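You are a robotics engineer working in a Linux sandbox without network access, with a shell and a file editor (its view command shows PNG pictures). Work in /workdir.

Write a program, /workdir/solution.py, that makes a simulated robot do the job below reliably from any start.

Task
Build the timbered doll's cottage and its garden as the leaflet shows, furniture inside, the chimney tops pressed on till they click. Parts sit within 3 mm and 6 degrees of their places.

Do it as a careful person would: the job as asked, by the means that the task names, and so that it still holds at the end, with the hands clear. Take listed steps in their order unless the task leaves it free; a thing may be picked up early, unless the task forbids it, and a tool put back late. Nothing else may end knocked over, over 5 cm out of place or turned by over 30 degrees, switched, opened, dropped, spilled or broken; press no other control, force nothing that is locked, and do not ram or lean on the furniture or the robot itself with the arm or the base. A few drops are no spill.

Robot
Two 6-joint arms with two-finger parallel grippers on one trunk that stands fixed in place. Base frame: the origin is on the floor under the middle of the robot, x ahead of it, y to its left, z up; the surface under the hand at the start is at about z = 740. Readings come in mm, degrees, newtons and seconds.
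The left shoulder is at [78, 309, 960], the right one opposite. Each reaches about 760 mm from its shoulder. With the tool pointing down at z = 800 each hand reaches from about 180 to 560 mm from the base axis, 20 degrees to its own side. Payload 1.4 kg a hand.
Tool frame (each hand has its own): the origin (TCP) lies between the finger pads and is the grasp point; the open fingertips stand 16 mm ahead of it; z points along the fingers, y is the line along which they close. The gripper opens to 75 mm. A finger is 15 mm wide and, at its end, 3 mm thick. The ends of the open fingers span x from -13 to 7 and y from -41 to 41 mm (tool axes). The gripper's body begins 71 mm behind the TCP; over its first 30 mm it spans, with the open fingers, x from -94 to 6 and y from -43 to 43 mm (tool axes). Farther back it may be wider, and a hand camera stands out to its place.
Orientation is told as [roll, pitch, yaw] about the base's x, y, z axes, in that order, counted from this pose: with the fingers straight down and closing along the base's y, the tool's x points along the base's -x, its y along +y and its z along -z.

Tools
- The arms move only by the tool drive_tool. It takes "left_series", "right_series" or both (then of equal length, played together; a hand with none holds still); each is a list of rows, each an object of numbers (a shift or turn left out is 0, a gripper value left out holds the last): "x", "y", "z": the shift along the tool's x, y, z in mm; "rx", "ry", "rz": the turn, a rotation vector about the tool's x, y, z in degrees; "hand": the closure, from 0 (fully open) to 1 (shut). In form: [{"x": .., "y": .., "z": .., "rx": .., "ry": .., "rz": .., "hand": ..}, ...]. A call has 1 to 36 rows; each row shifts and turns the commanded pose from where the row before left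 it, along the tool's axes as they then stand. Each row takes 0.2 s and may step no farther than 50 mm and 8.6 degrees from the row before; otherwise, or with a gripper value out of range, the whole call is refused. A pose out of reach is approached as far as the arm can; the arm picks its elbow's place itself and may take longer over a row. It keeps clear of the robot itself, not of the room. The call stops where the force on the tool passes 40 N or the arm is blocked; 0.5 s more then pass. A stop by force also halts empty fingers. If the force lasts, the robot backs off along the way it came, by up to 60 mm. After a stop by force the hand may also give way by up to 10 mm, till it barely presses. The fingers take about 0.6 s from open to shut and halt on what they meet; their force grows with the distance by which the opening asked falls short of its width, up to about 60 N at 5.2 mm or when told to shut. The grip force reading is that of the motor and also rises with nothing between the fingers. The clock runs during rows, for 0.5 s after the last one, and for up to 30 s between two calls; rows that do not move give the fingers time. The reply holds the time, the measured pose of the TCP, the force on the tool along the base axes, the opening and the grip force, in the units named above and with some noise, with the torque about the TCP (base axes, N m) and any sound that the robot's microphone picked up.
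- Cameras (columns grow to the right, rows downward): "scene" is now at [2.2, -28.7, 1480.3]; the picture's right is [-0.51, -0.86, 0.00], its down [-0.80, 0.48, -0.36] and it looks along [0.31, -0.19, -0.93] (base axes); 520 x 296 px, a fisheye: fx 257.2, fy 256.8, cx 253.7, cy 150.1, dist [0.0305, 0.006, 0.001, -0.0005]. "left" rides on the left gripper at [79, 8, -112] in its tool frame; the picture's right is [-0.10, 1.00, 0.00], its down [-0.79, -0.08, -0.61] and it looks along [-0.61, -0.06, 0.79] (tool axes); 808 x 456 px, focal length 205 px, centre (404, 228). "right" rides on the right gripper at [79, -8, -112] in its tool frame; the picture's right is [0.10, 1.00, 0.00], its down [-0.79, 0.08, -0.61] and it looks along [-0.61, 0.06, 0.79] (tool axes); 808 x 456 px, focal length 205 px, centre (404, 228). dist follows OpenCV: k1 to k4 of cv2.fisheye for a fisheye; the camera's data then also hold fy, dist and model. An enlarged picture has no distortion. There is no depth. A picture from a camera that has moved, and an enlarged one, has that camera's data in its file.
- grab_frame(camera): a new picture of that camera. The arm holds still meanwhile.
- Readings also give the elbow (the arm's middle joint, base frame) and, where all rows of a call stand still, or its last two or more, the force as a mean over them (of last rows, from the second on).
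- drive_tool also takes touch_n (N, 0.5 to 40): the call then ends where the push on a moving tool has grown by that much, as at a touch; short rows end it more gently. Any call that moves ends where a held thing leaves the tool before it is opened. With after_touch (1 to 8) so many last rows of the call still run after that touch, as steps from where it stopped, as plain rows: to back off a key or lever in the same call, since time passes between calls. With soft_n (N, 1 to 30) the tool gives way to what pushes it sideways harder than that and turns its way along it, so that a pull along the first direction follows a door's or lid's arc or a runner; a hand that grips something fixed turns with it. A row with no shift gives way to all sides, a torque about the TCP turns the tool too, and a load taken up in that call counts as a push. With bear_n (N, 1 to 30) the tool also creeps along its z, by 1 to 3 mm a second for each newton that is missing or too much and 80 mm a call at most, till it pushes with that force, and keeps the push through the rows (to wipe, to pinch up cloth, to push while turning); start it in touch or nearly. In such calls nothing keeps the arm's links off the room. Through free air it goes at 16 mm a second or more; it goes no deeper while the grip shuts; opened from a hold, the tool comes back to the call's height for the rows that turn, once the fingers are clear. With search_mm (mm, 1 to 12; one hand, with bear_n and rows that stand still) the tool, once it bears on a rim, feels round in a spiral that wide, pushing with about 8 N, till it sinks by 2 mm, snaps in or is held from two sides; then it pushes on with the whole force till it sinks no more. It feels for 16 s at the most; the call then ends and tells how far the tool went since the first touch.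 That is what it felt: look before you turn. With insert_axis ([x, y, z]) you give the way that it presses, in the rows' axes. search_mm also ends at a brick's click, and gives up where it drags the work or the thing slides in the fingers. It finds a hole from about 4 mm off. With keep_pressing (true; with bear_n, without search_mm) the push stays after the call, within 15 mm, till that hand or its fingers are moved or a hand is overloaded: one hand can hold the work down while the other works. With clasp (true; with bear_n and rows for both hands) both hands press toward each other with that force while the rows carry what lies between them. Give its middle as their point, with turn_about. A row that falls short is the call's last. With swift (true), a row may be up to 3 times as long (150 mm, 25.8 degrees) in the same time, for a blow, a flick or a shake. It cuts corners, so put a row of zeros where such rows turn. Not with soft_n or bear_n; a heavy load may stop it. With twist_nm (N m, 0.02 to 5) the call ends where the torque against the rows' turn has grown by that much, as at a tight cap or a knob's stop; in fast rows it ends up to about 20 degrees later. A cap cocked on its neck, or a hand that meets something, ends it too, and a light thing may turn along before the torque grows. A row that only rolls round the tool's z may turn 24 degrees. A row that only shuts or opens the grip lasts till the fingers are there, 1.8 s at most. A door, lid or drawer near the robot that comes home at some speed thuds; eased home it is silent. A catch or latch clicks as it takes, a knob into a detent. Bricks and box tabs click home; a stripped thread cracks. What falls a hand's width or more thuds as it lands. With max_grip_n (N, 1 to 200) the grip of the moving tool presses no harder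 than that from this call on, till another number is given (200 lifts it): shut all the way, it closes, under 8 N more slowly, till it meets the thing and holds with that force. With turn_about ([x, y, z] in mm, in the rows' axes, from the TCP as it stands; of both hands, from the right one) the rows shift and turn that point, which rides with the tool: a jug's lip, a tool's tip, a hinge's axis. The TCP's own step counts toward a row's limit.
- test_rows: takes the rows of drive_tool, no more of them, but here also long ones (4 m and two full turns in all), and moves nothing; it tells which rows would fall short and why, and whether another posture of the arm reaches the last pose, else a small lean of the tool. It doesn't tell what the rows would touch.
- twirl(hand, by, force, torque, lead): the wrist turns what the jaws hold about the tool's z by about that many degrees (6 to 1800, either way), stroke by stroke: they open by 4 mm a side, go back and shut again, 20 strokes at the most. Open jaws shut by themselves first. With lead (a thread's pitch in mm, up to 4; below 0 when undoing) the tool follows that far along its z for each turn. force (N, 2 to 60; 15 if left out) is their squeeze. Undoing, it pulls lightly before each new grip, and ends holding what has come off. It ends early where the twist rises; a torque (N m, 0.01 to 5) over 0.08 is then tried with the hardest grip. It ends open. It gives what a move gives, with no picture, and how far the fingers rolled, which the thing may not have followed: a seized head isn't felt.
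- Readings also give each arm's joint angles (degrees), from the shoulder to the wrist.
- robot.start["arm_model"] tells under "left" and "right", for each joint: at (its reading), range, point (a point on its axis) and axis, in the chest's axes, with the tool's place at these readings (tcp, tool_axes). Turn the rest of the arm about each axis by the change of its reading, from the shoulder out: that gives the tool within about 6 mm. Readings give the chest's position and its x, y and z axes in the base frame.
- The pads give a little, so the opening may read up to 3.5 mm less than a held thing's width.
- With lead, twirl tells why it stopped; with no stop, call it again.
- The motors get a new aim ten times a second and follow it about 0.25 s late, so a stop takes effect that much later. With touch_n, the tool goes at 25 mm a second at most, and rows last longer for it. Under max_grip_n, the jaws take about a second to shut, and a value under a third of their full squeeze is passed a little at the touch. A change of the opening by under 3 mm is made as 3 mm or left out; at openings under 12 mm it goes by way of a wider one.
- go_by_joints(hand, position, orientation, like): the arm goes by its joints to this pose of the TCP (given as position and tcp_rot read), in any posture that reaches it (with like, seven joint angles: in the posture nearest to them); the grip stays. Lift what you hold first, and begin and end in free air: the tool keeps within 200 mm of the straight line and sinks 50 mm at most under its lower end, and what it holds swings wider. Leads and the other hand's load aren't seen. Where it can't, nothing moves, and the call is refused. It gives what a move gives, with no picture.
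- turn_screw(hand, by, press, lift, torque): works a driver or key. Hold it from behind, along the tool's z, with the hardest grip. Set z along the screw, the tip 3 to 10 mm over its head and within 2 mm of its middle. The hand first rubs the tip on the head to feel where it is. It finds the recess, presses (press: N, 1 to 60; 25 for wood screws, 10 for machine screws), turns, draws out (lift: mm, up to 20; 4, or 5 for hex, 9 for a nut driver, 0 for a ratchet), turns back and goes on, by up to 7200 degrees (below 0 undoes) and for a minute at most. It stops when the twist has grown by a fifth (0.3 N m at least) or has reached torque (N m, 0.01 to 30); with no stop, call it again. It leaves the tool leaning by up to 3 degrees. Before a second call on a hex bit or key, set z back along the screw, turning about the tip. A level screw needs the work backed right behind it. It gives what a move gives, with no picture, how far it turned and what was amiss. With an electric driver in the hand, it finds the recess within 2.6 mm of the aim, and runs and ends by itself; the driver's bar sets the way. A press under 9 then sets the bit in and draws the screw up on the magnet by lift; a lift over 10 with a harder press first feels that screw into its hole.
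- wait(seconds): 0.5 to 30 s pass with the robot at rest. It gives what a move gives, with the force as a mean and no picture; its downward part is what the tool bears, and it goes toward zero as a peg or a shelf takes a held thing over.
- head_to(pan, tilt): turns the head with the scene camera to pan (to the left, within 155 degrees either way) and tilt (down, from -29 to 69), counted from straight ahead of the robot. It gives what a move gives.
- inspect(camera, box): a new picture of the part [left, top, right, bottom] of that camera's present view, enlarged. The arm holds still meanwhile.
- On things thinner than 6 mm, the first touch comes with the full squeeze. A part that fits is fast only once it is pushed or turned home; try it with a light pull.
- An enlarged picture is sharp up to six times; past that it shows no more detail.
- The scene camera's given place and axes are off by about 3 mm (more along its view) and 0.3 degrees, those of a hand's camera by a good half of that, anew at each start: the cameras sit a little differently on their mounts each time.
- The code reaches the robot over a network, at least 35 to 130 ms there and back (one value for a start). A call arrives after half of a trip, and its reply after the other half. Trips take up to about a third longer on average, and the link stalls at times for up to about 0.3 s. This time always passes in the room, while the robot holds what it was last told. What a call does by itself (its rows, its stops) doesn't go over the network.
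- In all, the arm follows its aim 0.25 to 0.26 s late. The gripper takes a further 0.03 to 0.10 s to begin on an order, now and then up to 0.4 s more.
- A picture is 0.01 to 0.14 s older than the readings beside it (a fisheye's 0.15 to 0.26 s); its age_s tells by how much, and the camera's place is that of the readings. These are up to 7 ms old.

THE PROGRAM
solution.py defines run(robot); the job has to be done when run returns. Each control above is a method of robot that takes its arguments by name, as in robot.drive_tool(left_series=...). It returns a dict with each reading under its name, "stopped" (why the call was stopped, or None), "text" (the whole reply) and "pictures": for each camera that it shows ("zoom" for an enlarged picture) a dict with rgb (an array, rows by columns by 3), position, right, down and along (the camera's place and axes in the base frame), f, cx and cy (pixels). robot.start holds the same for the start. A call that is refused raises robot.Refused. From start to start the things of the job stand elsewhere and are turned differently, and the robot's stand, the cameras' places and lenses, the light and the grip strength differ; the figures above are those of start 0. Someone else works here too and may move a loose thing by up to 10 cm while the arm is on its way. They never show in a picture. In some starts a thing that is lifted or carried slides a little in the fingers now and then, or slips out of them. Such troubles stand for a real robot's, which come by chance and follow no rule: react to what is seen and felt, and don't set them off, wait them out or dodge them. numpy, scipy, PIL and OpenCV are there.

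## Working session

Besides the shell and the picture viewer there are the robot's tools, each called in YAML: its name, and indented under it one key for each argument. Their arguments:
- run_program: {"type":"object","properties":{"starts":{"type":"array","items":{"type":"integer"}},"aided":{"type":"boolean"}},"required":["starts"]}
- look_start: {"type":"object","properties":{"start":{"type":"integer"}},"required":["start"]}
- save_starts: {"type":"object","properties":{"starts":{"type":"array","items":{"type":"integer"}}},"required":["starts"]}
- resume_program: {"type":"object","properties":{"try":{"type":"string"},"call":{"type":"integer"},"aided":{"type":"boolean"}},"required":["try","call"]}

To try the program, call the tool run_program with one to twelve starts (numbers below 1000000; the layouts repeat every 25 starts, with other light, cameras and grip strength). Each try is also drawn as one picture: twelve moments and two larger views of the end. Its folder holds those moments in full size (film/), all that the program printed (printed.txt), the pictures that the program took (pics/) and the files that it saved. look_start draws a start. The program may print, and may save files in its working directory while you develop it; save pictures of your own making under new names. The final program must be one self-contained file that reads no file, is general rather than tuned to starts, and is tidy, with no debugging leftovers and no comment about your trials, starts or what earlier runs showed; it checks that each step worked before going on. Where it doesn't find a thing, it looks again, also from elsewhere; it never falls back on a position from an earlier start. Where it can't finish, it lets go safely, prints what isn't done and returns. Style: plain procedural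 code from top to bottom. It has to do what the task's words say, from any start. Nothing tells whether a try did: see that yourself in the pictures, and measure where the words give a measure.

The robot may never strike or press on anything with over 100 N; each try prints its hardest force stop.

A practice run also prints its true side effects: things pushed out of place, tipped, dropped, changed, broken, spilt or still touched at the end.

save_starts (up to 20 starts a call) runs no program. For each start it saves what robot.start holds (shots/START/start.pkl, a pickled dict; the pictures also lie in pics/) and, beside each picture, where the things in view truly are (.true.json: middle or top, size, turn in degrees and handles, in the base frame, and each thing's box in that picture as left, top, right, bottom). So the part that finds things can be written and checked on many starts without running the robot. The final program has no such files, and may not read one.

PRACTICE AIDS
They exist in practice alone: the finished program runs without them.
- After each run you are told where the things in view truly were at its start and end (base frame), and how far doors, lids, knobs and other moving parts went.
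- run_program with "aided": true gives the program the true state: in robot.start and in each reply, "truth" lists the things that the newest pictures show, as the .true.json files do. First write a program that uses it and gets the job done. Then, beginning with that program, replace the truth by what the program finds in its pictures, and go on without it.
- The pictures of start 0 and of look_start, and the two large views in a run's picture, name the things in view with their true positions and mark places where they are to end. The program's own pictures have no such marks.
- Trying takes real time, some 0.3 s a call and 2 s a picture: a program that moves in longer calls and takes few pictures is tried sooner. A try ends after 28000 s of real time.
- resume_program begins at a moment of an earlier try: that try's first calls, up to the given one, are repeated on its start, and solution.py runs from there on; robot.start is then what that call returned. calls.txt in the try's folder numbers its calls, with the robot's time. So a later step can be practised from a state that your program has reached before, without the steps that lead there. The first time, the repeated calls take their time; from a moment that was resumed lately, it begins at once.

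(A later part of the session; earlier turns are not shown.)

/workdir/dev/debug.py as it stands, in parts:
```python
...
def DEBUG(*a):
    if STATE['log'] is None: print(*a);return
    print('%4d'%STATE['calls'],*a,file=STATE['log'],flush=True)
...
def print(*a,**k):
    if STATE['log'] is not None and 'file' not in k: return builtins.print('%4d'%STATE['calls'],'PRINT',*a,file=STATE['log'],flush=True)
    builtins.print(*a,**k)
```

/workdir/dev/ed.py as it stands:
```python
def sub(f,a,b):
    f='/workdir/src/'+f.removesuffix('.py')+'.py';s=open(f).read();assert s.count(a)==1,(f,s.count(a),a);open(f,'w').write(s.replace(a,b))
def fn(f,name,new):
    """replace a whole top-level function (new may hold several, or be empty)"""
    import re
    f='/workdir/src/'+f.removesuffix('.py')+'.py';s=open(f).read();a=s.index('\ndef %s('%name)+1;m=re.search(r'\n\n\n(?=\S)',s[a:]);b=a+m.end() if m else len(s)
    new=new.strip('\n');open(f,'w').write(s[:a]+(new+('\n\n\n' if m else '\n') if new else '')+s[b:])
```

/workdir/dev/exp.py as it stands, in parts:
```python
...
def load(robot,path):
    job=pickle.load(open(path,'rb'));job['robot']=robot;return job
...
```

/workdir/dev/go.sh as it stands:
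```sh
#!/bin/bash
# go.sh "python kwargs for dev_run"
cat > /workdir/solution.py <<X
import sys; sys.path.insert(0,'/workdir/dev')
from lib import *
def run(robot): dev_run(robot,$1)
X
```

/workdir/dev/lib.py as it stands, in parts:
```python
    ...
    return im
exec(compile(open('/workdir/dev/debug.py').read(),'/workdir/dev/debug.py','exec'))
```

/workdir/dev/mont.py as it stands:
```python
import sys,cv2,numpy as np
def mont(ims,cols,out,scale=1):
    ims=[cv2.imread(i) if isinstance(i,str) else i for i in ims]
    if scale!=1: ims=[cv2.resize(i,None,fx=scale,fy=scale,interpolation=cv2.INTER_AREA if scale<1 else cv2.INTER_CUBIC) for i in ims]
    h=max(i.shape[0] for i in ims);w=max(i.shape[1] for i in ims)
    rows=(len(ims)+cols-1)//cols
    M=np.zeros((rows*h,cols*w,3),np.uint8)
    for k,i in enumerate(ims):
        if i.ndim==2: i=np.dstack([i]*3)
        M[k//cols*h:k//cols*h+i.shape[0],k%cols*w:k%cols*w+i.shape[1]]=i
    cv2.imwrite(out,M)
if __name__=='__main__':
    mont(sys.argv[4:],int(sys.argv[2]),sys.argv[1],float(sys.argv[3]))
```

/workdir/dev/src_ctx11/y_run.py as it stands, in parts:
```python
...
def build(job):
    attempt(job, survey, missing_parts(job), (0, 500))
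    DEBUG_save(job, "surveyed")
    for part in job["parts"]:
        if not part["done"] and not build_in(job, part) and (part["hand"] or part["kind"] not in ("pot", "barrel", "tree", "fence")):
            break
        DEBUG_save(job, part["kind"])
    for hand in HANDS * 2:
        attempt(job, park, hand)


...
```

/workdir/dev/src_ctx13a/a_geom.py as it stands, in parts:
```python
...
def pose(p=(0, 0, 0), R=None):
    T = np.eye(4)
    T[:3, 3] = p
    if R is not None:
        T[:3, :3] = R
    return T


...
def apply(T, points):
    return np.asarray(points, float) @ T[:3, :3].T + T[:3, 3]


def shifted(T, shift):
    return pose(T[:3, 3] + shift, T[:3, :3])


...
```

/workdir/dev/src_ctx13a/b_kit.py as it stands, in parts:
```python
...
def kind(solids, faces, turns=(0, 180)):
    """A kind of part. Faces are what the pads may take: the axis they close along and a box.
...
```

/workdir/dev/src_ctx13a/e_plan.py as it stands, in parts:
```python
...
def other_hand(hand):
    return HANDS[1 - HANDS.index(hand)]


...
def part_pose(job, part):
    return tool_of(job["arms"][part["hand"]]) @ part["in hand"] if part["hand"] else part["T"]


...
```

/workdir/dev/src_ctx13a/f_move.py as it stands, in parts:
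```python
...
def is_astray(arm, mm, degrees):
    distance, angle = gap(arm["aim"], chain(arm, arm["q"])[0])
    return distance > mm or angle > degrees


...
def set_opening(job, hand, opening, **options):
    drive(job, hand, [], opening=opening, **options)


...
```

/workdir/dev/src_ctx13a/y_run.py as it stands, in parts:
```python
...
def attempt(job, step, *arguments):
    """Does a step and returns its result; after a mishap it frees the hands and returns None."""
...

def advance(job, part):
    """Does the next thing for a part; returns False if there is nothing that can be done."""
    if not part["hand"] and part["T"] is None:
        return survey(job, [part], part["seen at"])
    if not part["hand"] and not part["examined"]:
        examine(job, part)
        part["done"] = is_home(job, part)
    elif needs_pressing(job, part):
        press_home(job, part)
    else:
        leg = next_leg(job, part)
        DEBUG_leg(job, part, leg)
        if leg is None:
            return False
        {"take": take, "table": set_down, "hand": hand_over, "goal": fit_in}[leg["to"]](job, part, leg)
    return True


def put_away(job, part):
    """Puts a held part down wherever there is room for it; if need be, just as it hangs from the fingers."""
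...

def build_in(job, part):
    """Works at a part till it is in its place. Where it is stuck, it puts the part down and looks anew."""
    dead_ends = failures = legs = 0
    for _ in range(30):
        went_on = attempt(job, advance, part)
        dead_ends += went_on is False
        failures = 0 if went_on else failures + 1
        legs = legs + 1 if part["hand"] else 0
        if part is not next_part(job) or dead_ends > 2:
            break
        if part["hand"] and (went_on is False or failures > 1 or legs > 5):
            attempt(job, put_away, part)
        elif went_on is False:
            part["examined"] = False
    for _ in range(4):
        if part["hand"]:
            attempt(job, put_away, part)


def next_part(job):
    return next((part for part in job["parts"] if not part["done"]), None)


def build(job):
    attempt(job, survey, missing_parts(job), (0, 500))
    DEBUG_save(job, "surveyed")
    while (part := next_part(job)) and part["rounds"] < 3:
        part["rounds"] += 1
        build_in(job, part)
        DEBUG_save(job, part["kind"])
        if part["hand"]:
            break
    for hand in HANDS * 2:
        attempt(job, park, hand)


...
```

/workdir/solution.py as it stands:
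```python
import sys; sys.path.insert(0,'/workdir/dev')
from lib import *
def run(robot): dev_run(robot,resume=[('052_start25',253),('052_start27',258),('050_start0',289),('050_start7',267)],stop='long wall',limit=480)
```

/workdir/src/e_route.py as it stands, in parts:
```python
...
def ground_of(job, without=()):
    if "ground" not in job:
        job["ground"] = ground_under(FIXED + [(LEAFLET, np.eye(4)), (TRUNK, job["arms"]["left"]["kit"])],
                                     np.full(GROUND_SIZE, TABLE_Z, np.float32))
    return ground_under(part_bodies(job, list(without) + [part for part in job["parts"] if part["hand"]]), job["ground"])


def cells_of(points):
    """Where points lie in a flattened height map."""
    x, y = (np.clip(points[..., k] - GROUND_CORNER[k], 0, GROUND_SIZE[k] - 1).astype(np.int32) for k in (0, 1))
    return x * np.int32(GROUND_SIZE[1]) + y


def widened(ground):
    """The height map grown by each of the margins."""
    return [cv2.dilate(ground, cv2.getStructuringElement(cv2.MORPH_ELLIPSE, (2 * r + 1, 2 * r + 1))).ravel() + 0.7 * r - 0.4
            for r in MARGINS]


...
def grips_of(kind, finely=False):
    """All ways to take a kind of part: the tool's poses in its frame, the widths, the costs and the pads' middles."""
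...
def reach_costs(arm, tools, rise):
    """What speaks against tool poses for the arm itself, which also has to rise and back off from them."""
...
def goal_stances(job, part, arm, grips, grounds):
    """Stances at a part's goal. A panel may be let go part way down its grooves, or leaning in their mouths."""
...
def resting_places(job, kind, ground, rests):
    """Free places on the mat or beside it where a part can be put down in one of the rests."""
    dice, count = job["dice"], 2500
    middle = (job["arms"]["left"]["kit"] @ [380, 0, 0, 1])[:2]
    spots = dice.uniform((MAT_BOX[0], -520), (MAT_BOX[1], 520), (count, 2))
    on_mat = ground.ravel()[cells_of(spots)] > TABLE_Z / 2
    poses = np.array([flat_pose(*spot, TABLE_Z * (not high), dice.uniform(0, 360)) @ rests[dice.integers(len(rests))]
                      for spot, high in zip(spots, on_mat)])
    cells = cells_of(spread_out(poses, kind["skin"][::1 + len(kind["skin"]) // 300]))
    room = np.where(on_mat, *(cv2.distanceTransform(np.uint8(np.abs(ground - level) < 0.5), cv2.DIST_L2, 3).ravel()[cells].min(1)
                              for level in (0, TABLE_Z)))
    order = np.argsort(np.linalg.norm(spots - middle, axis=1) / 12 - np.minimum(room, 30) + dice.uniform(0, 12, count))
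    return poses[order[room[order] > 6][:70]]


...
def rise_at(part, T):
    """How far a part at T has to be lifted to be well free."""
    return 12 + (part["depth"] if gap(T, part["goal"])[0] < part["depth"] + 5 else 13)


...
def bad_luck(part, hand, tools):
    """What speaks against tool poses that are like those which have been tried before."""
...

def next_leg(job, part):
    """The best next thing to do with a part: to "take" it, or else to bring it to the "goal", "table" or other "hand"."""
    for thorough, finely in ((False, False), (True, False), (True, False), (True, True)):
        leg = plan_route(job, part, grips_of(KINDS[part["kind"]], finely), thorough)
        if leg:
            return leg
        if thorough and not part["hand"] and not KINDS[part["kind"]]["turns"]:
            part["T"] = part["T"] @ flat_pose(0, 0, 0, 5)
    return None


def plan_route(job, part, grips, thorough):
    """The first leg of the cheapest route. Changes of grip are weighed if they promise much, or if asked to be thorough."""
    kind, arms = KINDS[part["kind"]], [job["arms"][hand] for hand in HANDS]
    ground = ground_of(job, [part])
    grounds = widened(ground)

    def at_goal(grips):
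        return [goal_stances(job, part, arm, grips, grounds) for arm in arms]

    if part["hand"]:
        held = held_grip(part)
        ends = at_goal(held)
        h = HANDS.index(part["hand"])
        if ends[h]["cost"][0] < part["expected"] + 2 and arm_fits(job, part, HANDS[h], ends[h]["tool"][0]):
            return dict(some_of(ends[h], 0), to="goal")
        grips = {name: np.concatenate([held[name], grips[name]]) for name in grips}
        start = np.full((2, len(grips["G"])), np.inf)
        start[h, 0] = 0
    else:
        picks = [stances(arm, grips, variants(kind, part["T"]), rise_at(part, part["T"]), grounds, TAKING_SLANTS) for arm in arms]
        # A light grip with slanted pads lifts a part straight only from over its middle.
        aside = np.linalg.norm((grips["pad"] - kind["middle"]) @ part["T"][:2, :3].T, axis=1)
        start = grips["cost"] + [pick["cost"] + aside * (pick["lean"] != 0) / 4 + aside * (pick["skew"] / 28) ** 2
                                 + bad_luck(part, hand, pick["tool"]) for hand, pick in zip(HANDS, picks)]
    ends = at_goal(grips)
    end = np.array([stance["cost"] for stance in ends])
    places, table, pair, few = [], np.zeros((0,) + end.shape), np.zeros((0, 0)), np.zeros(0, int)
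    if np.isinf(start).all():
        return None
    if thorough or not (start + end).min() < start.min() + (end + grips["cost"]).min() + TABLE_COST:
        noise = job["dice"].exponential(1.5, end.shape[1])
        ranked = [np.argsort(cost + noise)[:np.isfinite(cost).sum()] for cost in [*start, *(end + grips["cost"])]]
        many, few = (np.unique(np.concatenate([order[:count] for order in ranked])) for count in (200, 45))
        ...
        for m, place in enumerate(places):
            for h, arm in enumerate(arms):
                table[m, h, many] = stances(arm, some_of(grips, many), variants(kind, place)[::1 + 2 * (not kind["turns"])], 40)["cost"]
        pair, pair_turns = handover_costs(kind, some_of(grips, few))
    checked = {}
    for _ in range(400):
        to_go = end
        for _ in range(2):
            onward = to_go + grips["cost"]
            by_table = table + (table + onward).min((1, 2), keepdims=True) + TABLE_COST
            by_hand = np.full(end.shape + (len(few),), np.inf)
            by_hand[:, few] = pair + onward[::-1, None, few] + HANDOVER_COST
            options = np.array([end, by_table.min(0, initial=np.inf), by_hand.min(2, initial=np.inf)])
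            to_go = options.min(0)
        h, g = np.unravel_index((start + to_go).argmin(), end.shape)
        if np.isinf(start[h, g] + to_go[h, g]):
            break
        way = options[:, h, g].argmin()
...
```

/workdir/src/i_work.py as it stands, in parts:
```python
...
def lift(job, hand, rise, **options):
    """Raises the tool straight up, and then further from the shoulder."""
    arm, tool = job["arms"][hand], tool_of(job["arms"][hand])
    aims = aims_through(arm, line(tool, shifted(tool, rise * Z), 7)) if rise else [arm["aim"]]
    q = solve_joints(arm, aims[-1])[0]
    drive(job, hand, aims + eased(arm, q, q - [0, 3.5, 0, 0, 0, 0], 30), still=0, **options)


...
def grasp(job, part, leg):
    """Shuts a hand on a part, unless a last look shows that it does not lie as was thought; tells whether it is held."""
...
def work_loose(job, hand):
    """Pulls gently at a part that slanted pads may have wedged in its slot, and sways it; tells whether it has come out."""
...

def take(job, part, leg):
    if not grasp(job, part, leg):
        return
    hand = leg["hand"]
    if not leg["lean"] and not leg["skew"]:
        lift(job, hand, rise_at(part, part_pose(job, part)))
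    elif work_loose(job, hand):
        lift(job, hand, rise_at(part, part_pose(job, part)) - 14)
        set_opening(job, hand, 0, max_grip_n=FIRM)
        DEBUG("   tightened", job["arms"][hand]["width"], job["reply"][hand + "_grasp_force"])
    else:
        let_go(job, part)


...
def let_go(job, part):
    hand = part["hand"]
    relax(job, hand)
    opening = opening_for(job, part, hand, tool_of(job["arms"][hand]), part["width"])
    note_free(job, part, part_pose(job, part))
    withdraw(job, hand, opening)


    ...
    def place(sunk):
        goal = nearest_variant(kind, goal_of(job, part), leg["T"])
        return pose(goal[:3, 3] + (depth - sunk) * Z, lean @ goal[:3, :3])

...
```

```bash
cd /workdir; cat > dev/t.py <<'E'
import sys;sys.path.insert(0,'/workdir/dev')
from ed import *
sub('e_route','''        start = grips["cost"] + [pick["cost"] + aside * (pick["lean"] != 0) / 4 + aside * (pick["skew"] / 28) ** 2
                                 + bad_luck(part, hand, pick["tool"]) for hand, pick in zip(HANDS, picks)]
''','''        start = grips["cost"] + busy + [pick["cost"] + aside * (pick["lean"] != 0) / 4 + bad_luck(part, hand, pick["tool"])
                                        + (aside + 15 * (grips["width"] < 6)) * (pick["skew"] / 28) ** 2
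                                        for hand, pick in zip(HANDS, picks)]
''')
sub('e_route','''def next_leg(job, part):
    """The best next thing to do with a part: to "take" it, or else to bring it to the "goal", "table" or other "hand"."""
''','''def next_leg(job, part, keeper=None):
    """The best next thing to do with a part: to "take" it, or else to bring it to the "goal", "table" or other "hand".

    If a hand is named as its keeper, the route only has to end in that hand.
    """
''')
sub('e_route','''finely), thorough)''','''finely), thorough, keeper)''')
sub('e_route','''def plan_route(job, part, grips, thorough):''','''def plan_route(job, part, grips, thorough, keeper=None):''')
sub('e_route','''    grounds = widened(ground)

    def at_goal(grips):
        return [goal_stances(job, part, arm, grips, grounds) for arm in arms]
''','''    grounds, busy = widened(ground), np.array([[np.inf if arm["held"] and arm["held"] is not part else 0] for arm in arms])

    def at_goal(grips):
        ends = [goal_stances(job, part, arm, grips, grounds) for arm in arms]
        for hand, stance in zip(HANDS, ends) if keeper else ():
            stance["cost"] = np.minimum(stance["cost"], 40) + (0 if hand == keeper else np.inf)
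        return ends
''')
sub('e_route','''            onward = to_go + grips["cost"]
''','''            onward = to_go + grips["cost"] + busy
''')
sub('e_route','''    spots = dice.uniform((MAT_BOX[0], -520), (MAT_BOX[1], 520), (count, 2))''','''    spots = dice.uniform((TABLE_FRONT + 30 + kind["size"] / 3, -520), (MAT_BOX[1], 520), (count, 2))''')
sub('y_run','''def advance(job, part):''','''def advance(job, part, keeper=None):''')
sub('y_run','''next_leg(job, part)''','''next_leg(job, part, keeper)''')
fn('y_run','build_in','''def make_way(job, part):
    """Helps a part that has no route: frees the other hand, or else has that hand hold a part that is in the way."""
    others = [other for other in job["parts"] if other is not part and not other["done"] and (other["hand"] or other["T"] is not None)]
    for other in sorted(others, key=lambda other: -1 if other["hand"] else gap(other["T"], part["T"])[0])[:4]:
        if other["hand"]:
            return put_away(job, other)
        without = dict(job, parts=[rest for rest in job["parts"] if rest is not other])
        leg = plan_route(without, part, grips_of(KINDS[part["kind"]], True), True)
        if leg:
            DEBUG("making way:", other["kind"])
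            keeper = other_hand(leg["hand"])
            any(other["hand"] == keeper or attempt(job, advance, other, keeper) is False for _ in range(16))
            return


def free_hand(job, part):
    for _ in range(4):
        if part["hand"]:
            attempt(job, put_away, part)


def build_in(job, part):
    """Works at a part till it is in its place. Where it is stuck, it puts the part down and looks anew."""
    dead_ends = failures = legs = 0
    for _ in range(30):
        went_on = attempt(job, advance, part)
        dead_ends += went_on is False
        failures = 0 if went_on else failures + 1
        legs = legs + 1 if part["hand"] else 0
        if part is not next_part(job) or dead_ends > 3:
            break
        if part["hand"] and (went_on is False or failures > 1 or legs > 5):
            attempt(job, put_away, part)
        elif went_on is False:
            part["examined"] = False
            if dead_ends == 2 and part["T"] is not None:
                attempt(job, make_way, part)
    free_hand(job, part)
''')
sub('y_run','''            break
    for hand in HANDS * 2:''','''            break
    for part in job["parts"]:
        free_hand(job, part)
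    for hand in HANDS * 2:''')
fn('i_work','take','''def take(job, part, leg):
    if not grasp(job, part, leg):
        return
    hand, slant = leg["hand"], leg["lean"] or leg["skew"]
    free = not slant or work_loose(job, hand)
    if free:
        lift(job, hand, rise_at(part, part_pose(job, part)) - 14 * bool(slant))
    if not free or slant and is_astray(job["arms"][hand], 35, 8):
        let_go(job, part)
    elif slant:
        set_opening(job, hand, 0, max_grip_n=FIRM)
        DEBUG("   tightened", job["arms"][hand]["width"], job["reply"][hand + "_grasp_force"])
''')
E
python3 dev/t.py; python3 dev/names.py; grep -h -A1 " left 5 \| left 4 " runs/053_start25/moves.txt runs/055_start0/moves.txt runs/056_start7/moves.txt | grep -E "^(271|337|304) " | cut -c1-220
cat > dev/t.py <<'E'
from lib import *
def tilt(T): return np.degrees(np.arccos(-T[2,2]))
job=pickle.load(open('/workdir/runs/052_start37/job107.pkl','rb'))
P=job['parts'];p=P[0];T0=p['T'].copy();rng=np.random.default_rng(1)
def show(L):
    if L is None: return 'NONE'
    n=L['then'];return '%5s w%4.1f tilt %2.0f lean %3.0f skew %3.0f -> %-5s'%(L['hand'],L['width'],tilt(L['tool']),L['lean'],L['skew'],n['to'])+' total %.1f (%.1f)'%(L['total'],L['cost'])
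print('wall',show(next_leg(job,P[2],'right')))
for i in range(4):
    p['T']=shifted(T0,np.r_[rng.normal(0,.7,2),0]);t=time.time()
    print('with',show(next_leg(job,p)),time.time()-t)
    W=P[2];TW=W['T'];W['T']=None;job['arms']['right']['held']=W;W['hand']='right';W['in hand']=pose(R=DOWN)@pose((0,0,-50))
    t=time.time();print('   without',show(next_leg(job,p)),time.time()-t)
    W['T']=TW;W['hand']=None;job['arms']['right']['held']=None
E
python3 dev/t.py
```

```text
unused set()
271 531.9 left 5 [ 38.98 232.77 124.39] q [  4.02  60.36  48.99  45.9   37.3  -82.91] dq [ 0.01 -1.89  0.    0.16  0.35 -0.09] lag [ 2.48  0.54 17.81] F [ 6.2  1.3 -0.5] w 3.2
337 661.8 left 5 [ 34.97 232.16 120.79] q [ 1.88 65.81 42.21 53.11 56.9  92.1 ] dq [ 0.05 -2.23  1.07 -1.03 -0.    0.07] lag [ 2.59 -0.58 16.89] F [ 3.2  0.6 -1.3] w 3.8
304 585.6 left 5 [ 39.23 232.42 120.09] q [ 2.87 63.96 44.5  51.03 59.59 91.21] dq [ 0.12 -1.38 -0.31 -0.11  0.16  0.16] lag [ 3.24 -1.01 15.07] F [ 2.9  0.6 -1.4] w 3.8
wall  left w 4.0 tilt 25 lean  15 skew   0 -> hand  total 36.9 (1.0)
with NONE 3.1146233081817627
   without NONE 0.9226160049438477
with NONE 0.7355787754058838
   without NONE 0.8845617771148682
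with NONE 0.7475593090057373
   without NONE 0.9191813468933105
with NONE 0.7554399967193604
   without NONE 0.9074192047119141
```

```bash
cd /workdir; cat > dev/t.py <<'E'
from lib import *
def tilt(T): return np.degrees(np.arccos(-T[2,2]))
job=pickle.load(open('/workdir/runs/052_start37/job107.pkl','rb'))
P=job['parts'];p=P[0];T0=p['T'].copy();kind=KINDS['stair'];a=job['arms']['left']
g=grips_of(kind,True);tools=T0@g['G']
k=np.flatnonzero((np.abs(tools[:,2,1])<.3)&(tools[:,2,2]<0))
rc=reach_costs(a,tools[k],25)
print(len(k),np.isfinite(rc).sum())
G={n:ground_of(job,w) for n,w in (('all',[p]),('nowall',[p,P[2]]),('none',P))}
W={n:widened(v) for n,v in G.items()}
for i,c in zip(k,rc):
    if np.isfinite(c):
        T=tools[i];s='w%.0f tilt %2.0f cam %s gc %.1f rc %.1f tcp %s'%(g['width'][i],tilt(T),'up  ' if T[2,0]>0 else 'down',g['cost'][i],c,T[:3,3].round(1))
        for n in G:
            pal=apply(T,PALM_SWEEP);fin=apply(T,FINGER_SWEEP+np.sign(FINGER_SWEEP[:,1:2])*g['width'][i]/2*Y)
            hp=pal[:,2]-W[n][-1][cells_of(pal)];hf=fin[:,2]-W[n][0][cells_of(fin)]
            s+=' | %s palm %.0f@%s fing %.1f@%s'%(n,hp.min(),pal[hp.argmin()].round().astype(int),hf.min(),fin[hf.argmin()].round().astype(int)) if n!='none' else ''
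        print(s)
E
python3 dev/t.py | cut -c1-220 | awk 'NR==1 || NR%4==0' | head -70
```

```text
6706 55
w42 tilt 50 cam down gc 1.2 rc 0.9 tcp [ 76.3 298.4   7.7] | all palm -67@[-63 341  -5] fing -35.8@[ 35 276  22] | nowall palm -67@[-63 341  -5] fing -2.6@[ 66 273  -2]
w42 tilt 50 cam down gc 1.4 rc 0.9 tcp [ 73.  300.1   8.8] | all palm -66@[-66 343  -4] fing -34.7@[ 32 277  23] | nowall palm -66@[-66 343  -4] fing -3.6@[ 66 275  -3]
w42 tilt 50 cam down gc 1.6 rc 0.9 tcp [ 70.9 301.1   7.7] | all palm -67@[-68 344  -5] fing -35.8@[ 32 283  22] | nowall palm -67@[-68 344  -5] fing -7.8@[ 67 274  -7]
w42 tilt 50 cam down gc 2.2 rc 0.9 tcp [ 70.9 301.1  10.7] | all palm -64@[-68 344  -2] fing -32.8@[ 32 283  25] | nowall palm -64@[-68 344  -2] fing -4.8@[ 67 274  -4]
w42 tilt 45 cam down gc 1.1 rc 0.8 tcp [ 75.3 298.9   7.2] | all palm -55@[-64 342   7] fing -33.9@[ 35 276  24] | nowall palm -55@[-64 342   7] fing -5.5@[ 67 274  -5]
w42 tilt 45 cam down gc 1.4 rc 0.8 tcp [ 75.4 298.9  10.2] | all palm -52@[-64 342  10] fing -30.9@[ 35 276  27] | nowall palm -52@[-64 342  10] fing -2.5@[ 67 274  -2]
w42 tilt 45 cam down gc 1.6 rc 0.8 tcp [ 72.7 300.2  10.2] | all palm -52@[-67 343  10] fing -30.9@[ 33 277  27] | nowall palm -52@[-67 343  10] fing -4.7@[ 66 274  -4]
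w42 tilt 45 cam down gc 1.4 rc 0.8 tcp [ 78.8 297.2   9.3] | all palm -8@[-61 340  10] fing -27.6@[ 34 274  30] | nowall palm -8@[-61 340  10] fing 1.0@[ 66 274   1]
w42 tilt 45 cam down gc 1.8 rc 0.8 tcp [ 78.8 297.2  12.3] | all palm -5@[-61 340  13] fing -24.6@[ 34 274  33] | nowall palm -5@[-61 340  13] fing 4.0@[ 66 274   4]
w42 tilt 40 cam down gc 1.6 rc 0.6 tcp [ 72.2 300.4   9.2] | all palm -40@[-67 343  22] fing -29.8@[ 34 277  28] | nowall palm -40@[-67 343  22] fing -7.5@[ 66 275  -7]
w42 tilt 40 cam down gc 1.4 rc 0.7 tcp [ 79.4 296.9   9.9] | all palm -6@[ 26 298  57] fing -24.5@[ 36 272  33] | nowall palm 5@[-60 340  23] fing 1.6@[ 66 274   2]
w42 tilt 40 cam down gc 1.3 rc 0.7 tcp [ 76.7 298.3   9.9] | all palm -39@[-62 341  23] fing -24.5@[ 33 274  33] | nowall palm -39@[-62 341  23] fing -0.6@[ 65 274   0]
w42 tilt 40 cam down gc 1.8 rc 0.7 tcp [ 76.7 298.3  12.9] | all palm -36@[-62 341  26] fing -21.5@[ 33 274  36] | nowall palm -36@[-62 341  26] fing 2.4@[ 65 274   3]
w42 tilt 35 cam down gc 1.7 rc 1.0 tcp [ 71.7 300.7   8.9] | all palm -28@[-66 343  34] fing -28.1@[ 35 276  30] | nowall palm -28@[-66 343  34] fing -8.2@[ 64 276  -8]
```

```bash
cd /workdir; dev/go.sh "limit=2200"
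```

```text
(no output)
```

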